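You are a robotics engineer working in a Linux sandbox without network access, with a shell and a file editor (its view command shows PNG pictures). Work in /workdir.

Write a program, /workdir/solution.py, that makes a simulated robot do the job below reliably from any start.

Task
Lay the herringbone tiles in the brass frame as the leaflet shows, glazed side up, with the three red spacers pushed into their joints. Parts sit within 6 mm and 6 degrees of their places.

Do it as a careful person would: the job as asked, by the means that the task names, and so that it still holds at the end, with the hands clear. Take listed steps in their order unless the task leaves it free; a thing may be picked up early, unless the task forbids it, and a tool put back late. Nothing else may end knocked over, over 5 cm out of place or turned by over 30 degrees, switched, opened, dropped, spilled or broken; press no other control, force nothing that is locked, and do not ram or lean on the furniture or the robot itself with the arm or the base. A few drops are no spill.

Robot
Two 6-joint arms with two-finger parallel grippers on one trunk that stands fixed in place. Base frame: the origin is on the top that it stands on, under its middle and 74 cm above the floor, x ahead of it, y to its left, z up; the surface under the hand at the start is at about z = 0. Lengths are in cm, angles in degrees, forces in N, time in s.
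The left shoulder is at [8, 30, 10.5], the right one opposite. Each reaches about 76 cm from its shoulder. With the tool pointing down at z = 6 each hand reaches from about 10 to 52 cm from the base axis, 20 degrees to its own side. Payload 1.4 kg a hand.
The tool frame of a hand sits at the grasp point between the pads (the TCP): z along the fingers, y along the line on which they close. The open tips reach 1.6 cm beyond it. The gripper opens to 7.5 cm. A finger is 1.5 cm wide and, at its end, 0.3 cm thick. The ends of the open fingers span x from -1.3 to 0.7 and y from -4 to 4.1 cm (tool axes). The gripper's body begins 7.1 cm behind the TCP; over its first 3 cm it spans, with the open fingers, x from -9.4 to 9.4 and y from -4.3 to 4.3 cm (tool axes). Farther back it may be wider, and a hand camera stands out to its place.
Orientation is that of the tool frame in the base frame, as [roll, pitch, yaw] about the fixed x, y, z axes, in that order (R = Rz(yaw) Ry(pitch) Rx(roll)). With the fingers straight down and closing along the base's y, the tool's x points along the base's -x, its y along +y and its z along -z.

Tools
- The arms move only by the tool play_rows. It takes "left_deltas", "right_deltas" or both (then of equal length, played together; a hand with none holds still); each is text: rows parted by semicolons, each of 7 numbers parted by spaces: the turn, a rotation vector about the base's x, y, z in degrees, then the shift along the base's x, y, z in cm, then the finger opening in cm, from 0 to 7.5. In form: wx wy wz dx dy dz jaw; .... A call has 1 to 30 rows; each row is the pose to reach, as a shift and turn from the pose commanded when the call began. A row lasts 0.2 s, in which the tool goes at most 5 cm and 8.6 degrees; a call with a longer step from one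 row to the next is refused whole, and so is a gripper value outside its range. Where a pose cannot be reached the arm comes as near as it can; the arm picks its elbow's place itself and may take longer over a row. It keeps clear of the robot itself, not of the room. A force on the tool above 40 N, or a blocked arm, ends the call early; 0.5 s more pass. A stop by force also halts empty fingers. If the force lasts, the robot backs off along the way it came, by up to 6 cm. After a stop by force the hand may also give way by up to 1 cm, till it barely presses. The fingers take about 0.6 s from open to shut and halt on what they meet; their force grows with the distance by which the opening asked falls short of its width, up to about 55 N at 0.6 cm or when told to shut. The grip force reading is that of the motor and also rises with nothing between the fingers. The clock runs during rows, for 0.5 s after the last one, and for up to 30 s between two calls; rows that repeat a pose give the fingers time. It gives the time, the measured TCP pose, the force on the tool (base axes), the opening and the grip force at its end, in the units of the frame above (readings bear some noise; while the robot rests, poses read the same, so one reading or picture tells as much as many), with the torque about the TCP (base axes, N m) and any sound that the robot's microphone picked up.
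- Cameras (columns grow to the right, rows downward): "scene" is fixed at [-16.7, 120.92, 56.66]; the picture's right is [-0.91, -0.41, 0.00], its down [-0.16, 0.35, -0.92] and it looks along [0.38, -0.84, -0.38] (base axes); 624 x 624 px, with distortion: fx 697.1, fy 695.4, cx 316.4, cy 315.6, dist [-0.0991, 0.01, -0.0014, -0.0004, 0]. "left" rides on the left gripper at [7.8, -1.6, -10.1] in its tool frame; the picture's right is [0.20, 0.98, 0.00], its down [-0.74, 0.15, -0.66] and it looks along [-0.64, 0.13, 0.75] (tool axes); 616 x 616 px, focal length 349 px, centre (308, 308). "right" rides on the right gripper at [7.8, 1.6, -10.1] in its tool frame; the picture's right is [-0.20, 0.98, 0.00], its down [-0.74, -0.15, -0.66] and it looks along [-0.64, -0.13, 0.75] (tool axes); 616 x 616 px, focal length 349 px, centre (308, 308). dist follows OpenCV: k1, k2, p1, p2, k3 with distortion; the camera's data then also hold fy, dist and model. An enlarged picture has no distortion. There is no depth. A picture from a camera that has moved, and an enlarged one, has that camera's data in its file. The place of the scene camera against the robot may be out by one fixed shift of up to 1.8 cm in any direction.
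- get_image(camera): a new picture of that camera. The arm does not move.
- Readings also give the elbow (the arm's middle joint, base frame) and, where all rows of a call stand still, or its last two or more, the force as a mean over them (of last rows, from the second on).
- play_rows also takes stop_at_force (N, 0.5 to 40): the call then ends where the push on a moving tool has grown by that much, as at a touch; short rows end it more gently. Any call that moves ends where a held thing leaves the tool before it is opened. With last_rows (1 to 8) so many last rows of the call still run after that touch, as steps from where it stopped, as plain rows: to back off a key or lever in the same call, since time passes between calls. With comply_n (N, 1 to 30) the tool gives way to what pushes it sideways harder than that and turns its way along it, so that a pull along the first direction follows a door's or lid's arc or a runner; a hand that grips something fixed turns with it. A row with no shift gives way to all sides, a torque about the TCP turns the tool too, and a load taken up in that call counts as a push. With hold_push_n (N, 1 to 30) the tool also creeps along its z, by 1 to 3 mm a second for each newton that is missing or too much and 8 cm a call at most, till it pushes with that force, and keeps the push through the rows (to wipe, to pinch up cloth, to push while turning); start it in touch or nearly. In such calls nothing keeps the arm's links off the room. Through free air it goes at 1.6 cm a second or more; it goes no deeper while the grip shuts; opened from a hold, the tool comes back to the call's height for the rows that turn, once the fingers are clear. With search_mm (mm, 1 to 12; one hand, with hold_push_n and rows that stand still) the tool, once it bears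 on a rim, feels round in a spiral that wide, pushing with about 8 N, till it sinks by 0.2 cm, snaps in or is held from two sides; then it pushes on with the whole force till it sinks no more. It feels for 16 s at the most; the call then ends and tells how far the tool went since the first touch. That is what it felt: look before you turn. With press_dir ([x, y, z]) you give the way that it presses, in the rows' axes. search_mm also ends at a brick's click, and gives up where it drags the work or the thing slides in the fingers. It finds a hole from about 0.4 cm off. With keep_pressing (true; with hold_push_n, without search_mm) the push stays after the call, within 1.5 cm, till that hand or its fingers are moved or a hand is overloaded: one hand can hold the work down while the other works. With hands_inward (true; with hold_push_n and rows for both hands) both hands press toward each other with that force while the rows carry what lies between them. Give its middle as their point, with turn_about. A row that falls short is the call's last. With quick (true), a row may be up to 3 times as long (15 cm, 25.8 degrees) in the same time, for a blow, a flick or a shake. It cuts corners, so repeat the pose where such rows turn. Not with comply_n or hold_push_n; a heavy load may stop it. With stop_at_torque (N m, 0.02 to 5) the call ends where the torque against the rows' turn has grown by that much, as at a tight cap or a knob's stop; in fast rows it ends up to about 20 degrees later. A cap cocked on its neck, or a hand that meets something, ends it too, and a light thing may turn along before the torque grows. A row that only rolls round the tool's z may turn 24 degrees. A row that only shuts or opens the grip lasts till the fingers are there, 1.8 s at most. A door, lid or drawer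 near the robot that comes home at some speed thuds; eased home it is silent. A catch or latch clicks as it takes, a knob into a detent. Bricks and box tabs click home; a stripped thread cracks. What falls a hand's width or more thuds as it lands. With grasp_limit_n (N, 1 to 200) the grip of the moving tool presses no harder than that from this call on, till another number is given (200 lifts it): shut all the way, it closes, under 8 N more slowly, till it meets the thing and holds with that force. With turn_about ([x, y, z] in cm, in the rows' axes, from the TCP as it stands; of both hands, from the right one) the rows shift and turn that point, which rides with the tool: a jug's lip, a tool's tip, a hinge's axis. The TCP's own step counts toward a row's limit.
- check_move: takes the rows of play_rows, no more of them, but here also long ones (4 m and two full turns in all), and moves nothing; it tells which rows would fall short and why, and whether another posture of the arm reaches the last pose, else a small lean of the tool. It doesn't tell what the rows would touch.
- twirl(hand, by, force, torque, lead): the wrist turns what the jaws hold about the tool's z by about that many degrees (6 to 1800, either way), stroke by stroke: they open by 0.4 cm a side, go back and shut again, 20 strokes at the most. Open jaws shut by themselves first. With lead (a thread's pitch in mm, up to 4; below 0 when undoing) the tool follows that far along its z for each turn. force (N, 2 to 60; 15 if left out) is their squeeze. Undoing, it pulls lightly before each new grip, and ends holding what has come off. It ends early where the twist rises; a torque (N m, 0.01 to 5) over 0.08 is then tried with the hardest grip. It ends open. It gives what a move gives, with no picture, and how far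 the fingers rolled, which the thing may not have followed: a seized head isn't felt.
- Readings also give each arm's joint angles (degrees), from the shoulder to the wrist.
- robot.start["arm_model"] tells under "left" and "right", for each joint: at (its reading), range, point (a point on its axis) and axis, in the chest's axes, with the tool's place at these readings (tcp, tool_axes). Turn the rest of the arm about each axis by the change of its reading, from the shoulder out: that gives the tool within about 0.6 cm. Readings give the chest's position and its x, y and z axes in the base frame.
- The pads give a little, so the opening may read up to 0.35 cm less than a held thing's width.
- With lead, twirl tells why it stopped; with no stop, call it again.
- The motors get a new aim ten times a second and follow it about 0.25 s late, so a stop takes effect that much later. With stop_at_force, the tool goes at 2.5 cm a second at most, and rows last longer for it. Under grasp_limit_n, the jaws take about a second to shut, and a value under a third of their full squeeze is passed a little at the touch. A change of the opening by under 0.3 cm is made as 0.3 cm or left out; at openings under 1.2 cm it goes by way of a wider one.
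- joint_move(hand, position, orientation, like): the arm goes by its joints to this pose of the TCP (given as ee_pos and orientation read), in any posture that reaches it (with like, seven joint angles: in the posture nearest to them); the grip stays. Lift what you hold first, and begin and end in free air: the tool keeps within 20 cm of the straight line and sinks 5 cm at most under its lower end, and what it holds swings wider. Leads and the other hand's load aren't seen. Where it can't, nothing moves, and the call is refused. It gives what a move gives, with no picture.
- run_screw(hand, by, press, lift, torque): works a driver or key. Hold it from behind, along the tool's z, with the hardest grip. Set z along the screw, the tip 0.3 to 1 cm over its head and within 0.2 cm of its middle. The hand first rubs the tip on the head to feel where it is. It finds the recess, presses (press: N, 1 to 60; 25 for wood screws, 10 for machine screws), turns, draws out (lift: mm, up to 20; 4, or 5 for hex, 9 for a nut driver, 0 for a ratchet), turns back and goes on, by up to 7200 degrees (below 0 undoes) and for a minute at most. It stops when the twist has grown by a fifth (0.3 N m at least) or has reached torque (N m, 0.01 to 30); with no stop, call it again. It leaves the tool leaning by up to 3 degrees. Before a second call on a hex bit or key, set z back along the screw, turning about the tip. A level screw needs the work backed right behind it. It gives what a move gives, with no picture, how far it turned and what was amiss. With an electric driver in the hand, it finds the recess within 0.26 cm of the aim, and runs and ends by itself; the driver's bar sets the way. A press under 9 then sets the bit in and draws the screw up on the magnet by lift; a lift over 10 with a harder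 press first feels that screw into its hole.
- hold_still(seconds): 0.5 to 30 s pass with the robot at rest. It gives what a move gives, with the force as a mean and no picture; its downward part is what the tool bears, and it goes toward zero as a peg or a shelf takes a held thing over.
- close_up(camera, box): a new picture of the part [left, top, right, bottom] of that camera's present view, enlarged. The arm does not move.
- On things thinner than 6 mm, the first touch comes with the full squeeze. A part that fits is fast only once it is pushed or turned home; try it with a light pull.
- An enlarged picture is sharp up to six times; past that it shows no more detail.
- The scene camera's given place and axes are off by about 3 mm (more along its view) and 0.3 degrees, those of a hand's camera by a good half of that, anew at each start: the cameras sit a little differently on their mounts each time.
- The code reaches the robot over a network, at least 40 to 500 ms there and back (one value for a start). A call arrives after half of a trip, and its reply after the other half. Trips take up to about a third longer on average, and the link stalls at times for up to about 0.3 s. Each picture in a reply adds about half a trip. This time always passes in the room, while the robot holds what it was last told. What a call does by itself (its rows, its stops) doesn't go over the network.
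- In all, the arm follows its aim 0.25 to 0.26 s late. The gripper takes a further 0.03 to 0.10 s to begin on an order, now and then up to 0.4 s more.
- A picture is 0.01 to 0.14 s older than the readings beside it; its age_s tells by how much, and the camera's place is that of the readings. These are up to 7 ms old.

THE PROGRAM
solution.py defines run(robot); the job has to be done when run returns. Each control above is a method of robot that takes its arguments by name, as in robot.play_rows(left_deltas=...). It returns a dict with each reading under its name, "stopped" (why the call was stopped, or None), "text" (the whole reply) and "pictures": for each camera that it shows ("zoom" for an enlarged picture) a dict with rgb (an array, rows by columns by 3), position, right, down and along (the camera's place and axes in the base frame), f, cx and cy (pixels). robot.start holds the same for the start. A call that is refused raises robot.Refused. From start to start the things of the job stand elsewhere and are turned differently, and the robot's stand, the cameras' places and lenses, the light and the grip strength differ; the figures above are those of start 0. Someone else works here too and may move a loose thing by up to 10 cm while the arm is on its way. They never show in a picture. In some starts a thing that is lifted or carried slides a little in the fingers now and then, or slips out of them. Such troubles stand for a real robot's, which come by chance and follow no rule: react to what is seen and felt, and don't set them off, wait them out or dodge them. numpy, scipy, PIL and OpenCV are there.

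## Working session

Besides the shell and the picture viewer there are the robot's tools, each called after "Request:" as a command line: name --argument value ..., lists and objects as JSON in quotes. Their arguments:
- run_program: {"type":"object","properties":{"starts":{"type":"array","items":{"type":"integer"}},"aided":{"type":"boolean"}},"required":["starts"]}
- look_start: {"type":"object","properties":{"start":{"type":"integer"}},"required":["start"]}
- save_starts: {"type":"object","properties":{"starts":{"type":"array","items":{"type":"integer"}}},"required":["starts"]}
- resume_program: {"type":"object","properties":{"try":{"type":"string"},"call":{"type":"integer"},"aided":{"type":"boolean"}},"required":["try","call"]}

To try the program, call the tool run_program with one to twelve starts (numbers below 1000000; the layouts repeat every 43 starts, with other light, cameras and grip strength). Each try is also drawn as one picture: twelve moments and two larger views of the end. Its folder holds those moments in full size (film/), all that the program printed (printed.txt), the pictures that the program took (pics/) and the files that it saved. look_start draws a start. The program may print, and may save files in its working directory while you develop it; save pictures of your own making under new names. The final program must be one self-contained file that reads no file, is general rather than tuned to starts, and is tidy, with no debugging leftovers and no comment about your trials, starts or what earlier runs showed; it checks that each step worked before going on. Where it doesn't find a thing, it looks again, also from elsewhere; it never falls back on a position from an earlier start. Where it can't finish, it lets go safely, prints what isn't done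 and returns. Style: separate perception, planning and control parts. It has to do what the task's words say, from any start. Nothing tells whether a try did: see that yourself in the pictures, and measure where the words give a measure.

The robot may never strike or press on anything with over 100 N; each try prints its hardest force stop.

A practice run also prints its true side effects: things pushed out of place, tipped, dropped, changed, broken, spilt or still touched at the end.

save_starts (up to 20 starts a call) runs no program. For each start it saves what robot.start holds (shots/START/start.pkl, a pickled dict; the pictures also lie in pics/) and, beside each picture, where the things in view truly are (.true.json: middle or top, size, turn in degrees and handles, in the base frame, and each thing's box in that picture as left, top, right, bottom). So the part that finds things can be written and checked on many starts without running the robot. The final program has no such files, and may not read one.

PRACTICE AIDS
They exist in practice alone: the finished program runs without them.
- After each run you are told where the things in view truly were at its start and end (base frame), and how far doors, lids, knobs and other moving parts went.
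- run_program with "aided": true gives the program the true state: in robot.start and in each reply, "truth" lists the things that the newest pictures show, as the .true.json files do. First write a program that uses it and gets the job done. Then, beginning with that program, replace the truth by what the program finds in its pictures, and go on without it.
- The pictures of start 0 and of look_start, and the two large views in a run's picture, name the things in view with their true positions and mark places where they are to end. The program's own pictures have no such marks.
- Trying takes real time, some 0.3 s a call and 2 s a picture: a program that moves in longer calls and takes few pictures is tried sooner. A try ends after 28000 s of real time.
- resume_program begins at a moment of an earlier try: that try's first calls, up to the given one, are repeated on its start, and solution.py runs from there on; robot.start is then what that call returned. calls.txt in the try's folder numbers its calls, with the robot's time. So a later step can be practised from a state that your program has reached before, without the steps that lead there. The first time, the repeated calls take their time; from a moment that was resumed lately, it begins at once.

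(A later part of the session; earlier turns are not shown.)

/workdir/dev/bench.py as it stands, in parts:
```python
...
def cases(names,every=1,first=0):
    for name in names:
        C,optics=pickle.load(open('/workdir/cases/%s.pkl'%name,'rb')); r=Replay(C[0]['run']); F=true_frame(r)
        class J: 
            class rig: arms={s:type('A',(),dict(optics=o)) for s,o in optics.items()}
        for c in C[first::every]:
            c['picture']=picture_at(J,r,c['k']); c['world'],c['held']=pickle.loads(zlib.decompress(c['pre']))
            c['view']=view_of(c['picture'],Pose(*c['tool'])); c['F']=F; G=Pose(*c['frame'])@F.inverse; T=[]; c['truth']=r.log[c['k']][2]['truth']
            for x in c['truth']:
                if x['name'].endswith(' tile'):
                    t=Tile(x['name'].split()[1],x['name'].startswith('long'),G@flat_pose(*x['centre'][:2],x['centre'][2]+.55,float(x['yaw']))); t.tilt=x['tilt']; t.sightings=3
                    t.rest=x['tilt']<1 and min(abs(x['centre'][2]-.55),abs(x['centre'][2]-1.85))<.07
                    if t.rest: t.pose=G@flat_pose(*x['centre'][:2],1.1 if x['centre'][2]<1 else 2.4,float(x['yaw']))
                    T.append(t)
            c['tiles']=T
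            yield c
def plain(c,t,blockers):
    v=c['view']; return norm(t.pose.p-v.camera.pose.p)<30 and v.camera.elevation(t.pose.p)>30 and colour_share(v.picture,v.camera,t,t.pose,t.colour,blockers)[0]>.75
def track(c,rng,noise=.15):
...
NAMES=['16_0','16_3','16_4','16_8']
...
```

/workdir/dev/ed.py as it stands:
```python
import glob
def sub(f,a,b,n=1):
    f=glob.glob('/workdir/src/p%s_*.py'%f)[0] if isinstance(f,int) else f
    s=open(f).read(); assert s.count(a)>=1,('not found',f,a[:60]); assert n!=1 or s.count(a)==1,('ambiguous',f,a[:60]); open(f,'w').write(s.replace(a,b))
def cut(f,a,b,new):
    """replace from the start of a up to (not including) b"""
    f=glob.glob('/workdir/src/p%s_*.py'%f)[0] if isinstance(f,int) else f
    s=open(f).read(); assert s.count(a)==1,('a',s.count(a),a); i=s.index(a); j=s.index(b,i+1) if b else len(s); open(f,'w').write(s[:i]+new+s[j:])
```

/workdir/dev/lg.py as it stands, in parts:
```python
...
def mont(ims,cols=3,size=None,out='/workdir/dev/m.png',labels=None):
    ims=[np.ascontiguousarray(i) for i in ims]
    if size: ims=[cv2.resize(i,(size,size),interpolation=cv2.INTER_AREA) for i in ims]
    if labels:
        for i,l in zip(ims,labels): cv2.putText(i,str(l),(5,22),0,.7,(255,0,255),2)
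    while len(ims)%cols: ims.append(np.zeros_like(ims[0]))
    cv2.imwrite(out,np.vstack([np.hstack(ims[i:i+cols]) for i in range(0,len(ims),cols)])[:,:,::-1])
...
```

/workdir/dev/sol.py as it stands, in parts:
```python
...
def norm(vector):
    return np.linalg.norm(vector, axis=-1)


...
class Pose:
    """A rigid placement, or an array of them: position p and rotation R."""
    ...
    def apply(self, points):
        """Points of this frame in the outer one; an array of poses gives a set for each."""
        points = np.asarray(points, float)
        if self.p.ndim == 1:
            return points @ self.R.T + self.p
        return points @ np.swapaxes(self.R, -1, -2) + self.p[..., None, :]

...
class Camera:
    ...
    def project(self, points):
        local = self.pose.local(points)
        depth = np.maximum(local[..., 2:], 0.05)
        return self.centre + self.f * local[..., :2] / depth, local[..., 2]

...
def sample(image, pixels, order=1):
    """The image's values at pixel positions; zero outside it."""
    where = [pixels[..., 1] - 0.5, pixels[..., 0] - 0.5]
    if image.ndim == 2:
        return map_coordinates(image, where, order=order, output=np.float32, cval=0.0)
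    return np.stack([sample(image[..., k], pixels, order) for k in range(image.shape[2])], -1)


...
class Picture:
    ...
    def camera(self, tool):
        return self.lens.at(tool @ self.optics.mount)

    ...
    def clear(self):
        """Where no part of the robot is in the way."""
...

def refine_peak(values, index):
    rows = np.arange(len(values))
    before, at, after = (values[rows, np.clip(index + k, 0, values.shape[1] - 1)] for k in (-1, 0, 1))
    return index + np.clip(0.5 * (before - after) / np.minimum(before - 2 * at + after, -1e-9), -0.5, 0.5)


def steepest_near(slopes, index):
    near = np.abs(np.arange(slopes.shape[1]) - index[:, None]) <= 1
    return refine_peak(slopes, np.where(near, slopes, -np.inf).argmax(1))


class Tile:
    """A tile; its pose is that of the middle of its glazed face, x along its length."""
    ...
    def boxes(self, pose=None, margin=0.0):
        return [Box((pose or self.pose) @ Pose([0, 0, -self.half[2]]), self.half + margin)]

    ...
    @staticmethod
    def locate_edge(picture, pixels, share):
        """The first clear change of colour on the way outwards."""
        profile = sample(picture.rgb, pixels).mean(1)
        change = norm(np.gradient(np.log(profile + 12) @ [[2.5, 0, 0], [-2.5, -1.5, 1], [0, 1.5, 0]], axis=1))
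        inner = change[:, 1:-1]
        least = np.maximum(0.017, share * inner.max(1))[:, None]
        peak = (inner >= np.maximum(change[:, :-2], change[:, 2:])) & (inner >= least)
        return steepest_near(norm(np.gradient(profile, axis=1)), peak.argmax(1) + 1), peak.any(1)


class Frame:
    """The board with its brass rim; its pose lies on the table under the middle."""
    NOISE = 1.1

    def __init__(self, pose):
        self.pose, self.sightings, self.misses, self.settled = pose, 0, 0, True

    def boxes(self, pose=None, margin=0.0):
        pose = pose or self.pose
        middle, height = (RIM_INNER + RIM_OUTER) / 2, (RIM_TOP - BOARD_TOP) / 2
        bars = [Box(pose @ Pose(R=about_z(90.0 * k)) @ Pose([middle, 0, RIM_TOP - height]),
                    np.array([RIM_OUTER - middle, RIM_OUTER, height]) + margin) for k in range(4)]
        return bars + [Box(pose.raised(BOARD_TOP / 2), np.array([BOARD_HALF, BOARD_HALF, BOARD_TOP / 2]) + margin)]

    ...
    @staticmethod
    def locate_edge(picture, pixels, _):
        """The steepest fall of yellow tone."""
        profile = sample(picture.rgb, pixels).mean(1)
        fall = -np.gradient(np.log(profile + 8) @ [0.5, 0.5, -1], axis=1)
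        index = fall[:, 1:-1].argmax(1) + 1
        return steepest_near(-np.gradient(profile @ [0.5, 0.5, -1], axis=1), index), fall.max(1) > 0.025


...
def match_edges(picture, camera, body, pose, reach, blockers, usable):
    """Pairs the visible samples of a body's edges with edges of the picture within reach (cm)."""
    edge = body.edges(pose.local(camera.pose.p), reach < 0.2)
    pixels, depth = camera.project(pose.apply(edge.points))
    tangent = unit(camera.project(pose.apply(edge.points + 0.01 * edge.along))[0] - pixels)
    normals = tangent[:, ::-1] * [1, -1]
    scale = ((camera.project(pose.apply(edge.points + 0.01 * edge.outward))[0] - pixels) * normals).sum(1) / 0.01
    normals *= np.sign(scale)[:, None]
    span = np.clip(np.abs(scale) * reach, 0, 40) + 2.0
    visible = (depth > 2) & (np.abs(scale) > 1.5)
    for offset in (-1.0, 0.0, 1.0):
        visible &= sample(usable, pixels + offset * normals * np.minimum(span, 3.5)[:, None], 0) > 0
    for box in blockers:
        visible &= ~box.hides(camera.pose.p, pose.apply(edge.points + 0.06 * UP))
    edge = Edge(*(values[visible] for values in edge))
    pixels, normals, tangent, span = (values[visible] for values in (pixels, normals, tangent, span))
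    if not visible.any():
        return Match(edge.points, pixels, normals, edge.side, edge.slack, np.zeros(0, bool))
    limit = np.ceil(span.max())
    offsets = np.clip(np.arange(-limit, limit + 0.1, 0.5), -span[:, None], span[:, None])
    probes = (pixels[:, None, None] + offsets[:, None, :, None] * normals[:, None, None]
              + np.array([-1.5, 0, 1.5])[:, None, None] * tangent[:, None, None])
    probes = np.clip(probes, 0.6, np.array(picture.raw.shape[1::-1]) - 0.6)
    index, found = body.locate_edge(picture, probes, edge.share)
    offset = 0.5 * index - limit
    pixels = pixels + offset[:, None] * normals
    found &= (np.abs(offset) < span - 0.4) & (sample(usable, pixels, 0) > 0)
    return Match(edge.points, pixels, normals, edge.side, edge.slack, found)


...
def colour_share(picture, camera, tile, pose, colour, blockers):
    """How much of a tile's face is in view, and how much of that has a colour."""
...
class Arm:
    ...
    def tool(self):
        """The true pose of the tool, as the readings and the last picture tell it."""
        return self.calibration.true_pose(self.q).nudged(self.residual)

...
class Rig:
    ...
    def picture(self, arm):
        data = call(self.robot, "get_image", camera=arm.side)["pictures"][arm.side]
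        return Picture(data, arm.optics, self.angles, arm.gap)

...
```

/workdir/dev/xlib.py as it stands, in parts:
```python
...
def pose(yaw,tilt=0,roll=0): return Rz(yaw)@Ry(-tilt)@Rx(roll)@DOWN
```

```bash
cd /workdir; cat src/pa_job.py
```

```text
# ======================================================================================
# The job
# ======================================================================================

# Azimuth, radius, height, yaw, lean and finger opening of the survey's viewpoints.
SURVEY = [(0, 29, 16, 0, 0, WIDE_OPEN), (-20, 24, 22, -30, 20, 0.3), (-40, 24, 22, -30, 20, 0.3),
          (-80, 14, 19, 30, 20, 0.3), (-100, 10, 16, -30, 20, 0.3), (-30, 12, 13, 0, 0, 0.3),
          (0, 14, 19, 30, 20, WIDE_OPEN), (20, 24, 22, 0, 20, WIDE_OPEN), (40, 18, 22, 0, 20, WIDE_OPEN),
          (*Rig.PARK, 0.3)]


class Scout:
    """Looking: the first survey, a closer look at a thing, and the search for missing ones."""

    def __init__(self, rig, hands):
        self.rig, self.hands, self.world = rig, hands, rig.world
        self.surveys = 0

    def survey(self):
        """Maps the table from a round of viewpoints; a later round looks from a little aside."""
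        def visit(arm, stop):
            with suppress(Setback):
                arm.follow(sweep(arm.side, arm.q, joint_angles(arm.side, polar_pose(arm.side, *stop[:5]))), stop[5])

        aside = np.array([8, 0, 1, 12, 0, 0]) * (0, 1, -1)[self.surveys % 3]
        stops = [SURVEY[0]] + [stop + aside for stop in SURVEY[1:-1]] + [SURVEY[-1]]
        if not self.surveys:
            for stop in (stops[0], stops[-1]):
                visit(self.rig.arms["right"], stop)
        self.surveys += 1
        pictures = []
        for arm in self.rig.arms.values():
            for stop in stops:
                visit(arm, stop)
                pictures.append(self.rig.picture(arm))
            arm.optics.calibrate(pictures[-len(stops):])
            arm.parked = True
        if not self.world.survey(pictures):
            raise Setback("the brass frame doesn't show")

    def go_to_view(self, points, eyes):
        """Takes an arm to where it sees some points, away from the camera places in eyes."""
        favourite = next((side for side, arm in self.rig.arms.items() if not arm.parked), None)
        for side, pose in itertools.islice(viewpoints(self.rig.rooms(), points, eyes, favourite), 4):
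            arm = self.rig.arms[side]
            if self.rig.room(side).route(arm.q, pose, WIDE_OPEN) is not None:
                eyes.append((pose @ arm.optics.mount).p)
                self.rig.travel(arm, pose, WIDE_OPEN)
                return arm
        return None

    def look_at(self, thing):
        """Measures a thing from up to a few viewpoints; it leaves the map if that fails."""
        eyes = []
        while len(eyes) < 3 and thing in self.world.things:
            points = (thing.pose.apply(thing.face(0)) if isinstance(thing, Tile)
                      else thing.middle + grid(*[[-1.3, 1.3]] * 3))
            arm = self.go_to_view(points, eyes)
            if arm is None:
                break
            if self.hands.inspect(arm, thing):
                return
        if thing in self.world.things:
            self.world.lose(thing, thing.middle)
            self.world.decoys += [thing.middle] * isinstance(thing, Spacer)
        raise Setback(f"the {thing} doesn't show where it was")

    def check(self, arm, thing):
        """Measures a thing, if possible from where an arm is."""
        if not self.hands.inspect(arm, thing):
            self.look_at(thing)

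    def search(self, reach=np.inf):
        """Looks at one more part of the table, near the last loss; tells whether one was left."""
        world = self.world
        for box in world.fixtures + ROBOT_BOXES:
            world.unseen &= box.distance(TABLE_CELLS) > 1.5
        start = world.frame.pose.p if world.lost_at is None else world.lost_at
        left = np.flatnonzero(world.unseen & (norm((TABLE_CELLS - start)[:, :2]) < reach))
        if not len(left):
            return False
        cells = TABLE_CELLS[left]
        around = norm(cells[:, None] - cells) < 7
        chosen = around[np.argmin(norm(cells - start) - 0.7 * around.sum(1))]
        world.unseen[left[chosen]] = False
        if arm := self.go_to_view(cells[chosen], []):
            self.rig.look(arm)
        note("search", cells[chosen].mean(0), arm and arm.side, world.unseen.sum())  #DEV
        return True

    def review(self, things):
        """Measures the parts of the panel anew."""
        eyes, unseen = [], list(things)
        while len(eyes) < 2 and (arm := self.go_to_view(np.array([thing.middle for thing in things]), eyes)):
            seen = self.rig.look(arm)[1]
            unseen = [thing for thing in unseen if thing not in seen
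                      or (isinstance(thing, Spacer) and not self.hands.inspect(arm, thing))]
            if not unseen:
                break
        for thing in unseen:
            self.look_at(thing)


class Job:
    """Decides from the map what is to be done next, till the panel is complete."""
    MOST_STEPS, MOST_SETBACKS, MOST_SURVEYS, MOST_SEARCHES, MOST_NUDGES = 300, 45, 3, 3, 5

    def __init__(self, robot):
        self.world = World()
        self.rig = Rig(robot, self.world)
        self.hands = Hands(self.rig)
        self.scout = Scout(self.rig, self.hands)
        self.panel = Panel(self.world)
        self.nudges = Counter()
        self.searches, self.reviewed, self.trouble = 1, False, None

    def run(self):
        setbacks = 0
        for _ in range(self.MOST_STEPS):
            self.rig.aim = None
            try:
                if not self.step():
                    break
            except Setback as setback:
                note("SETBACK", setback)  #DEV
                self.trouble, self.reviewed, setbacks = setback, False, setbacks + 1
                self.world.failures += [self.rig.aim] if self.rig.aim else []
                self.recover()
                if setbacks > self.MOST_SETBACKS:
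                    break
        self.stand_clear()
        print(self.report())

    def step(self):
        """Does the next thing that the panel needs; tells whether there was anything to do."""
        world, panel = self.world, self.panel
        if not world.surveyed:
            if self.scout.surveys >= self.MOST_SURVEYS:
                return False
            self.scout.survey()
            return True
        panel.take_stock()
        places, reviewed, self.reviewed = panel.empty(SLOTS + JUNCTIONS), self.reviewed, False
        if holding := [arm for arm in self.rig.arms.values() if arm.held]:
            self.put_away(holding[0])
        elif panel.missing() and world.lost_at is not None and self.scout.search(reach=15):
            pass
        elif nudge := self.next_nudge(places):
            self.nudge(*nudge)
        elif places:
            return self.fill(places[0])
        elif not reviewed:
            self.scout.review([thing for thing in world.things if thing not in self.loose()])
            self.reviewed = True
        else:
            return False
        return True

    def recover(self):
        """Gets the hands off the table after a setback, and notes what has left their grip."""
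        for arm in [arm for arm in self.rig.arms.values() if not arm.parked]:
            with suppress(Setback):
                arm.ease_off()
            with suppress(Setback):
                if arm.held:
                    arm.set_jaw(0.0)
                if arm.held and not self.hands.fits(arm.gap, arm.held, arm.hold):
                    self.hands.abandon(arm)
            with suppress(Setback):
                if arm.tool.p[2] < 7:
                    self.hands.withdraw(arm)

    def stand_clear(self):
        """Empties the hands and takes them away from the work."""
        for arm in self.rig.arms.values():
            with suppress(Setback):
                if arm.held:
                    self.put_away(arm)
            with suppress(Setback):
                if arm.held:
                    self.hands.lower_and_leave(arm)
        for arm in self.rig.arms.values():
            with suppress(Setback):
                self.rig.park(arm)

    def report(self):
        if not self.world.surveyed:
            return "Not done: the brass frame wasn't found, so nothing is laid."
        self.panel.take_stock()
        gaps = [f"the {place.colour if isinstance(place, Slot) else 'spacer'}{' tile' * isinstance(place, Slot)}"
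                f" at row {place.row}, column {place.column}" for place in self.panel.empty(SLOTS + JUNCTIONS)]
        if not gaps:
            return "Done: the ten tiles are laid and the three spacers are in their joints."
        return f"Not done: {'; '.join(gaps)}. Last trouble: {self.trouble}."

    def next_nudge(self, places):
        """A tile that lies crooked, has just missed its place or is in the next part's way; and its place."""
        panel = self.panel
        wanted = [(tile, tile.slot) for tile in self.world.tiles if tile.slot and panel.crooked(tile)]
        for place in places[:1]:
            wanted += [(tile, place) for tile in self.world.tiles if not tile.slot and panel.near(tile, place, 2.0, 15)]
            wanted += [(tile, tile.slot) for tile in panel.hindrances(place)]
        return next(((tile, slot) for tile, slot in wanted if self.nudges[slot] < self.MOST_NUDGES), None)

    def nudge(self, tile, slot):
        self.nudges[slot] += 1
        goal = self.panel.goal_like(slot, tile.pose)
        target = tile.pose.nudged(tile.pose.step_to(goal) * [1, 1, 0, 0, 0, 1])
        slide = plan_slide(self.rig.rooms([tile]), tile, [target], [0.0])
        note("NUDGE", tile, self.panel.offset(tile, slot), tile.pose.step_to(goal), slide and slide.cost)  #DEV
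        if slide:
            self.slide(tile, slide, lambda: self.panel.goal(slot))
        note("nudged", self.panel.offset(tile, slot))  #DEV

    def slide(self, tile, slide, goal):
        arm, before = self.rig.arms[slide.side], tile.pose
        self.rig.travel(arm, (tile.pose @ slide.touch).raised(HOVER), WIDE_OPEN)
        if not self.hands.inspect(arm, tile):
            self.scout.look_at(tile)
            self.rig.travel(arm, (tile.pose @ slide.touch).raised(HOVER), WIDE_OPEN)
        if norm(tile.pose.p - before.p) < 1.0:
            self.hands.slide(arm, tile, slide.touch, goal)
            self.scout.check(arm, tile)

    def loose(self):
        return [thing for thing in self.world.things if not (thing.slot if isinstance(thing, Tile) else thing.junction)]

    def place_for(self, thing):
        """The first empty place that a thing would suit."""
        places = [slot for slot in SLOTS if thing.like(slot)] if isinstance(thing, Tile) else JUNCTIONS
        return (self.panel.empty(places) or places)[0]

    def fill(self, place):
        """Makes one move towards filling a place, clearing the frame of stray things first."""
        suited = [thing for thing in self.loose() if self.place_for(thing) == place]
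        if strays := [thing for thing in self.loose() if self.panel.over_frame(thing)]:
            stray = max(strays, key=lambda thing: thing.middle[2])
            self.advance(stray, stray in suited and len(strays) == 1)
        elif suited:
            self.advance(min(suited, key=self.effort), True)
        elif not self.scout.search():
            self.trouble = f"not found: {', '.join(self.panel.missing())}"
            self.world.unseen[:], self.world.decoys = True, []
            self.searches += 1
        return self.searches <= self.MOST_SEARCHES

    def effort(self, thing):
        """How hard it looks to bring a thing to its place."""
        doubt = 9 / thing.sightings + 10 * len(self.resting_on(thing))
        if isinstance(thing, Spacer) and not thing.measured:
            return doubt + 8 + norm(thing.middle - self.world.frame.pose.p) / 10
        plan = self.plan(thing, True)
        return doubt + (plan.cost if plan else 40)

    def resting_on(self, thing):
        """The loose things that lie on a tile or lean on it."""
        if isinstance(thing, Spacer):
            return []
        gaps = {other: thing.boxes()[0].distance(other.pose.apply(other.hull)).min()
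                for other in self.loose() if other is not thing}
        return [other for other, gap in gaps.items()
                if (gap < 0.15 and other.pose.p[2] > thing.pose.p[2] + 0.25 if isinstance(other, Tile)
                    else gap < (0.15 if other.measured else 0.6))]

    def plan(self, thing, final):
        goals = self.panel.goals(self.place_for(thing))
        return plan_transfer(self.world, self.rig.rooms([thing]), thing, self.rig.angles, goals, final)

    def advance(self, thing, final, helped=()):
        """Makes one move of a thing, or of another one that hinders it."""
        if isinstance(thing, Spacer) and not thing.measured:
            self.scout.look_at(thing)
        elif burdens := [other for other in self.resting_on(thing) if other not in helped]:
            self.advance(burdens[0], False, (*helped, thing))
        elif plan := self.plan(thing, final):
            self.transfer(thing, plan, final)
        elif isinstance(thing, Tile) and (slide := plan_fetch(self.rig.rooms([thing]), thing)):
            note("FETCH", thing, thing.pose.p, slide.target.p, slide.cost)  #DEV
            self.slide(thing, slide, lambda: slide.target)
        elif others := [other for other in self.loose() if other is not thing and other not in helped
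                        and norm(other.middle - thing.middle) < 14]:
            self.advance(min(others, key=lambda other: norm(other.middle - thing.middle)), False, (*helped, thing))
        else:
            self.scout.look_at(thing)
            raise Setback(f"there is no way to take the {thing}")

    def transfer(self, thing, plan, final):
        """Takes a thing up, after a last look from above it, and carries out the plan for it."""
        for _ in range(4):
            arm, burdens = self.rig.arms[plan.hold.side], self.resting_on(thing)
            self.rig.travel(arm, (thing.pose @ plan.hold.grasp).raised(HOVER), WIDE_OPEN)
            self.scout.check(arm, thing)
            if len(self.resting_on(thing)) > len(burdens) or not (plan := self.plan(thing, final)):
                return
            note("plan", thing, thing.pose.p, round(thing.pose.tilt), plan.hold.side, plan.hold[2:], plan.final, plan.target.p, round(plan.cost, 1))  #DEV
            shift, turn = arm.error((thing.pose @ plan.hold.grasp).raised(HOVER))
            if plan.hold.side == arm.side and norm(shift) < 2.5 and norm(turn) < 16:
                break
        else:
            raise Setback(f"the {thing} couldn't be approached")
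        place = self.place_for(thing)
        self.hands.pick(arm, thing, plan.hold)
        if plan.final:
            fit = self.hands.lay if isinstance(thing, Tile) else self.hands.insert
            fit(arm, plan.target, lambda: self.panel.goal_like(place, plan.target))
            del self.nudges[place]
        else:
            self.hands.set_aside(arm, plan.target)
        self.scout.check(arm, thing)
        note("PLACED" if plan.final else "STAGED", thing, self.panel.offset(thing, place) if plan.final else (thing.pose.p, thing.pose.tilt))  #DEV

    def put_away(self, arm):
        """Sets down a thing that is still in the hand after a setback."""
        thing = arm.held
        self.hands.look_holding(arm)
        holds = [arm.hold._replace(grasp=thing.pose.inverse) if arm.hold.opening == ROUGH_OPENING
                 else present_hold(arm.side, thing, arm.hold.opening)]
        plan = staged_transfer(self.world, self.rig.rooms(), thing, holds, self.panel.goals(self.place_for(thing)))
        if plan:
            self.hands.set_aside(arm, plan.target)
        else:
            self.hands.lower_and_leave(arm)
        self.scout.check(arm, thing)
        note("PUT AWAY", thing, thing.pose.p, thing.pose.tilt)  #DEV


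def run(robot):
    Job(robot).run()
```

```bash
cd /workdir/dev; export OMP_NUM_THREADS=1; cat build.sh; ./build.sh >/dev/null; cat > t20.py <<'E'
from bench import *
def draw(c,t,reach=.14,z=5,half=400):
    v=c['view']; im=cv2.resize(v.picture.raw,None,fx=z,fy=z,interpolation=cv2.INTER_CUBIC)
    held=c['held']; blockers=c['world'].fixtures+(held.boxes(v.tool@held.pose,.15) if held else [])
    others=[b for o in c['tiles'] if o is not t and o.rest for b in o.boxes(None,.04)]+Frame(Pose(*c['frame'])).boxes(None,.04)
    m=match_edges(v.picture,v.camera,t,t.pose,reach,blockers+others,v.picture.clear.astype(np.uint8))
    for p,q,fd in zip(v.camera.project(t.pose.apply(m.points))[0],m.pixels,m.found):
        cv2.circle(im,tuple((p*z).astype(int)),2,(255,0,255),-1)
        if fd: cv2.circle(im,tuple((q*z).astype(int)),2,(255,255,0),-1)
    cc=(v.camera.project(t.pose.p)[0]*z).astype(int); im=np.pad(im,((half,half),(half,half),(0,0)))
    return im[cc[1]:cc[1]+2*half,cc[0]:cc[0]+2*half]
if __name__=='__main__':
    rng=np.random.default_rng(0); W=[]
    for n in NAMES:
        L=[]
        for c in cases([n],27 if n=='16_3' else 9):
            for t in c['tiles']:
                if t.rest and t.colour=='teal' and t.pose.p[2]>2 and plain(c,t,[]): L.append(draw(c,t,half=330))
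        W+=[L[i] for i in rng.choice(len(L),2,replace=False)]
    mont(W,4)
E
time python t20.py; sed -n 1,40p lg.py
```

```text
#!/bin/bash
# build.sh          -> dev/sol.py (module for offline tests)
# build.sh dev [x]  -> also solution.py with dev hooks (and an experiment file)
# build.sh final    -> also the plain solution.py (lines marked #DEV left out)
cd /workdir; cat src/p*.py dev/hooks.py > dev/sol.py
if [ "$1" = dev ]; then cat src/p*.py dev/hooks.py $2 > solution.py; fi
if [ "$1" = final ]; then cat src/p*.py | grep -v '#DEV$' > solution.py; fi
import pickle,numpy as np,cv2,sys,glob
sys.path.insert(0,'/workdir/dev')
from kin import *
np.set_printoptions(precision=2,suppress=True,linewidth=200)
def log(n): return pickle.load(open(rundir(n)+'/log.pkl','rb'))
def mont(ims,cols=3,size=None,out='/workdir/dev/m.png',labels=None):
    ims=[np.ascontiguousarray(i) for i in ims]
    if size: ims=[cv2.resize(i,(size,size),interpolation=cv2.INTER_AREA) for i in ims]
    if labels:
        for i,l in zip(ims,labels): cv2.putText(i,str(l),(5,22),0,.7,(255,0,255),2)
    while len(ims)%cols: ims.append(np.zeros_like(ims[0]))
    cv2.imwrite(out,np.vstack([np.hstack(ims[i:i+cols]) for i in range(0,len(ims),cols)])[:,:,::-1])
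def rundir(n): return n if isinstance(n,str) else f'/workdir/runs/{n[0]:03d}_start{n[1]}' if isinstance(n,tuple) else glob.glob(f'/workdir/runs/{n:03d}_*')[0]
def pics(n):
    P=[l for l in log(n) if l['kind']=='pic']
    F=[f for f in sorted(glob.glob(rundir(n)+'/pics/*.png'),key=lambda f:int(f.split('/')[-1].split('_')[0])) if not f.split('/')[-1].startswith('000')]
    for l,f in zip(P,F):
        if 'rgb' not in l['pic']: l['pic']['rgb']=cv2.imread(f)[:,:,::-1].copy()
    return P
real	0m10.874s
user	0m7.865s
sys	0m3.091s
```

View /workdir/dev/m.png

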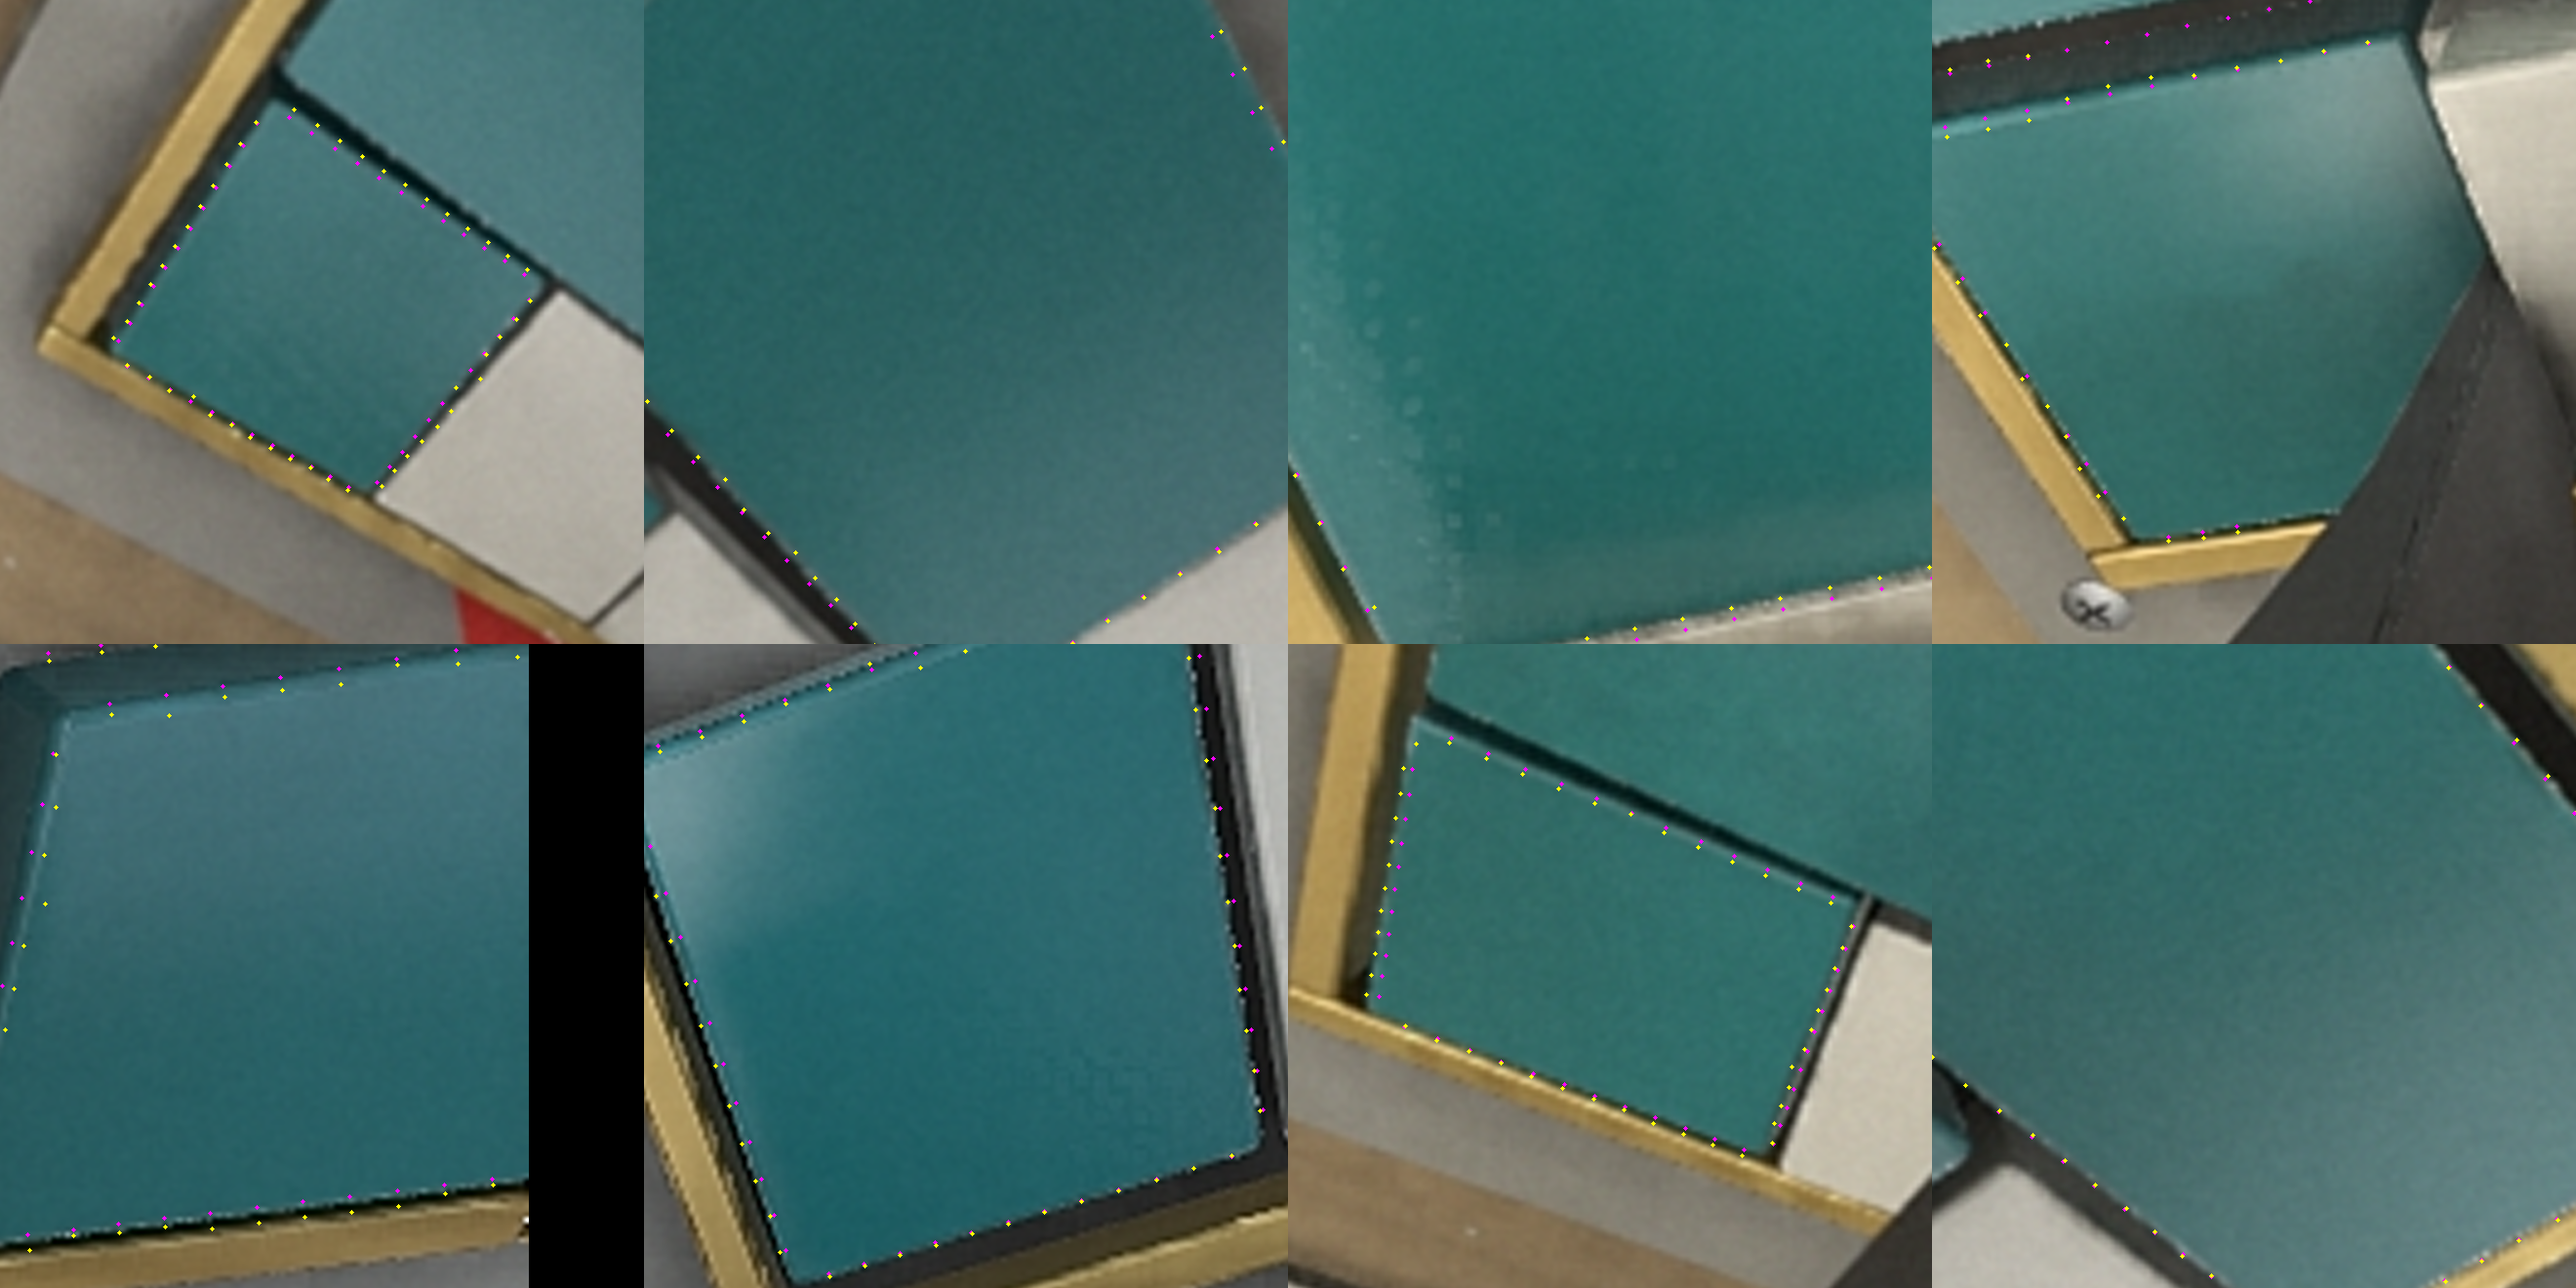

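```bash
cd /workdir/dev; export OMP_NUM_THREADS=1; cat > e1.py <<'E'
from ed import *
sub(2,'''    offsets = np.clip(np.arange(-limit, limit + 0.1, 0.5), -span[:, None], span[:, None])
    probes = (pixels[:, None, None] + offsets[:, None, :, None] * normals[:, None, None]
''','''    offsets = np.arange(-limit - 3, limit + 1.1, 0.5)
    probes = (pixels[:, None, None] + offsets[:, None] * normals[:, None, None]
''')
sub(2,'''    index, found = body.locate_edge(picture, probes, edge.share)
    offset = 0.5 * index - limit
    pixels = pixels + offset[:, None] * normals
    found &= (np.abs(offset) < span - 0.4) & (sample(usable, pixels, 0) > 0)
''','''    index, found = body.locate_edge(sample(picture.rgb, probes).mean(1), np.abs(offsets) < span[:, None], edge.share)
    pixels = pixels + (offsets[0] + 0.5 * index)[:, None] * normals
    found &= sample(usable, pixels, 0) > 0
''')
cut(2,'''    def locate_edge(picture, pixels, share):''','''class Frame:''','''    def locate_edge(profile, window, share):
        """The first clear and sudden change of colour on the way outwards; glare changes it gradually."""
        slope = np.gradient(np.log(profile + 12) @ [[2.5, 0, 0], [-2.5, -1.5, 1], [0, 1.5, 0]], axis=1)
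        change = np.minimum(norm(slope), norm(slope - np.roll(slope, 5, 1)))
        least = np.maximum(0.017, share * (change * window).max(1))[:, None]
        peak = is_peak(change) & window & (change >= least)
        return steepest_near(norm(np.gradient(profile, axis=1)), peak.argmax(1)), peak.any(1)


''')
cut(2,'''    def locate_edge(picture, pixels, _):''','''Match = ''','''    def locate_edge(profile, window, _):
        """The steepest fall of yellow tone."""
        fall = -np.gradient(np.log(profile + 8) @ [0.5, 0.5, -1], axis=1)
        fall *= is_peak(fall) & window
        return steepest_near(-np.gradient(profile @ [0.5, 0.5, -1], axis=1), fall.argmax(1)), fall.max(1) > 0.025


''')
sub(2,'''def refine_peak(values, index):''','''def is_peak(values):
    return values >= np.maximum(np.roll(values, 1, 1), np.roll(values, -1, 1))


def refine_peak(values, index):''')
E
cp -r ../src ../src_v15; python e1.py; ./build.sh
cat > b2.py <<'E'
from bench import *
import sys
C=[c for n in NAMES for c in cases([n],9 if n=='16_3' else 3)]
def run_(name):
    rng=np.random.default_rng(0); out=[]
    for c in C:
        keep={t:t.pose for t in c['tiles']}; out+=track(c,rng)
        for t in keep: t.pose=keep[t]
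    R=np.array(out,float); s=name+': '
    for teal in (0,1):
        Q=R[R[:,2]==teal]; I=Q[(Q[:,4]>0)&(Q[:,0]!=4)]
        s+=' | %s borne %.3f share p10 %.2f p3 %.2f err med %.3f p90 %.3f p98 %.2f yaw90 %.2f'%('teal' if teal else 'white',Q[:,6].mean(),np.percentile(Q[:,5],10),np.percentile(Q[:,5],3),np.median(I[:,7]),np.percentile(I[:,7],90),np.percentile(I[:,7],98),np.percentile(I[:,8],90))
    print(s,flush=True); return R
def variant(tone,floor,back=5,mult=1.):
    def le(profile,window,share):
        slope=np.gradient(tone(profile),axis=1)
        change=np.minimum(norm(slope),norm(slope-np.roll(slope,back,1))) if back else norm(slope)
        least=np.maximum(floor,mult*share*(change*window).max(1))[:,None]
        peak=is_peak(change)&window&(change>=least)
        return steepest_near(norm(np.gradient(profile,axis=1)),peak.argmax(1)),peak.any(1)
    Tile.locate_edge=staticmethod(le)
M=np.array([[2.5,0,0],[-2.5,-1.5,1],[0,1.5,0]])
if __name__=='__main__':
    variant(lambda p:np.log(p+12)@M,.017,0); run_('old')
    variant(lambda p:np.log(p+12)@M,.017); run_('sharp')
    variant(lambda p:np.log(p+60)@M*1.3,.017); run_('sharp60')
    variant(lambda p:p@M/170,.015); run_('linear')
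    variant(lambda p:np.log(p+60)@M*1.3,.017,4); run_('sharp60 back4')
E
time python b2.py
```

```text
bash:  5069 Killed                     python b2.py

real	2m28.516s
user	0m23.443s
sys	0m54.953s
```

```bash
cd /workdir/dev; export OMP_NUM_THREADS=1; sed -i "s/        for c in C\[first::every\]:/        for c in map(dict,C[first::every]):/" bench.py
cat > b2.py <<'E'
from bench import *
import sys
def summary(name,out):
    R=np.array(out,float); s='%-14s'%name
    for teal in (0,1):
        Q=R[R[:,2]==teal]; I=Q[(Q[:,4]>0)&(Q[:,0]!=4)]
        s+=' | %s ok %.3f sh10 %.2f sh3 %.2f err %.3f %.3f %.2f yaw %.2f'%('teal' if teal else 'white',Q[:,6].mean(),np.percentile(Q[:,5],10),np.percentile(Q[:,5],3),np.median(I[:,7]),np.percentile(I[:,7],90),np.percentile(I[:,7],98),np.percentile(I[:,8],90))
    print(s,flush=True); return R
def compare(V,every=3):
    out={k:[] for k in V}
    for n in NAMES:
        for c in cases([n],3*every if n=='16_3' else every):
            keep={t:t.pose for t in c['tiles']}
            for k,setup in V.items():
                setup(); out[k]+=track(c,np.random.default_rng(c['n']))
                for t in keep: t.pose=keep[t]
    return {k:summary(k,o) for k,o in out.items()}
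def variant(tone,floor,back=5,mult=1.):
    def le(profile,window,share):
        slope=np.gradient(tone(profile),axis=1)
        change=np.minimum(norm(slope),norm(slope-np.roll(slope,back,1))) if back else norm(slope)
        least=np.maximum(floor,mult*share*(change*window).max(1))[:,None]
        peak=is_peak(change)&window&(change>=least)
        return steepest_near(norm(np.gradient(profile,axis=1)),peak.argmax(1)),peak.any(1)
    return lambda: setattr(Tile,'locate_edge',staticmethod(le))
M=np.array([[2.5,0,0],[-2.5,-1.5,1],[0,1.5,0]])
if __name__=='__main__':
    compare({'old':variant(lambda p:np.log(p+12)@M,.017,0),'sharp':variant(lambda p:np.log(p+12)@M,.017),
    'sharp60':variant(lambda p:np.log(p+60)@M*1.3,.017),'linear':variant(lambda p:p@M/170,.015),'60 back4':variant(lambda p:np.log(p+60)@M*1.3,.017,4),'60 noback':variant(lambda p:np.log(p+60)@M*1.3,.017,0)})
E
time python b2.py
```

```text
old            | white ok 0.975 sh10 0.88 sh3 0.73 err 0.102 0.175 0.25 yaw 0.59 | teal ok 0.961 sh10 0.73 sh3 0.63 err 0.097 0.175 0.26 yaw 0.77
sharp          | white ok 0.978 sh10 0.89 sh3 0.77 err 0.092 0.163 0.24 yaw 0.59 | teal ok 0.972 sh10 0.77 sh3 0.70 err 0.092 0.166 0.24 yaw 0.77
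sharp60        | white ok 0.978 sh10 0.90 sh3 0.73 err 0.096 0.168 0.24 yaw 0.59 | teal ok 0.974 sh10 0.78 sh3 0.70 err 0.088 0.164 0.24 yaw 0.71
linear         | white ok 0.978 sh10 0.89 sh3 0.71 err 0.097 0.169 0.24 yaw 0.61 | teal ok 0.980 sh10 0.81 sh3 0.72 err 0.089 0.165 0.24 yaw 0.63
60 back4       | white ok 0.978 sh10 0.90 sh3 0.75 err 0.092 0.163 0.23 yaw 0.61 | teal ok 0.974 sh10 0.76 sh3 0.66 err 0.088 0.162 0.23 yaw 0.73
60 noback      | white ok 0.978 sh10 0.90 sh3 0.75 err 0.101 0.173 0.25 yaw 0.60 | teal ok 0.965 sh10 0.76 sh3 0.67 err 0.095 0.171 0.25 yaw 0.68
real	2m30.203s
user	2m27.320s
sys	0m0.705s
```

```bash
cd /workdir/dev; export OMP_NUM_THREADS=1; cat > t21.py <<'E'
from b2 import *
import bench
variant(lambda p:p@M/170,.015)()
def draw(v,cam,t,pose,blockers,size=400):
    px=cam.project(t.boxes(pose)[0].corners)[0]; lo,hi=px.min(0),px.max(0); c=(lo+hi)/2; h=(hi-lo).max()/2+8; z=size/2/h
    A=np.array([[z,0,size/2-z*c[0]+(z-1)/2],[0,z,size/2-z*c[1]+(z-1)/2]]); im=cv2.warpAffine(v.picture.raw,A,(size,size),flags=cv2.INTER_CUBIC)
    m=match_edges(v.picture,cam,t,pose,.14,blockers,v.picture.clear.astype(np.uint8))
    for p,q,fd in zip(cam.project(pose.apply(m.points))[0],m.pixels,m.found):
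        cv2.circle(im,tuple(((p-c)*z+size/2).astype(int)),1,(255,0,255),-1)
        if fd: cv2.circle(im,tuple(((q-c)*z+size/2).astype(int)),1,(255,255,0),-1)
    return im
if __name__=='__main__':
    W=[];L=[]; old=Tile.borne_out
    for n in NAMES:
        for c in cases([n],9 if n=='16_3' else 3):
            def bo(self,sup,pic,cam,pose,blockers):
                ok=old(self,sup,pic,cam,pose,blockers)
                if not ok:
                    others=[b for o in c['tiles'] if o is not self and o.rest for b in o.boxes(None,.04)]+Frame(Pose(*c['frame'])).boxes(None,.04)
                    W.append(draw(c['view'],cam,self,pose,blockers+others)); L.append('%s/%d %.2f %.2f %s'%(n[3:],c['n'],sup.share,colour_share(pic,cam,self,pose,self.colour,blockers)[1],''.join(str(min(9,s)) for s in sup.sides)))
                return ok
            Tile.borne_out=bo; track(c,np.random.default_rng(c['n']))
    print(len(W)); I=np.linspace(0,len(W)-1,20).astype(int); mont([W[i] for i in I],5,labels=[L[i] for i in I])
E
time python t21.py
```

```text
17
real	0m35.543s
user	0m35.026s
sys	0m0.356s
```

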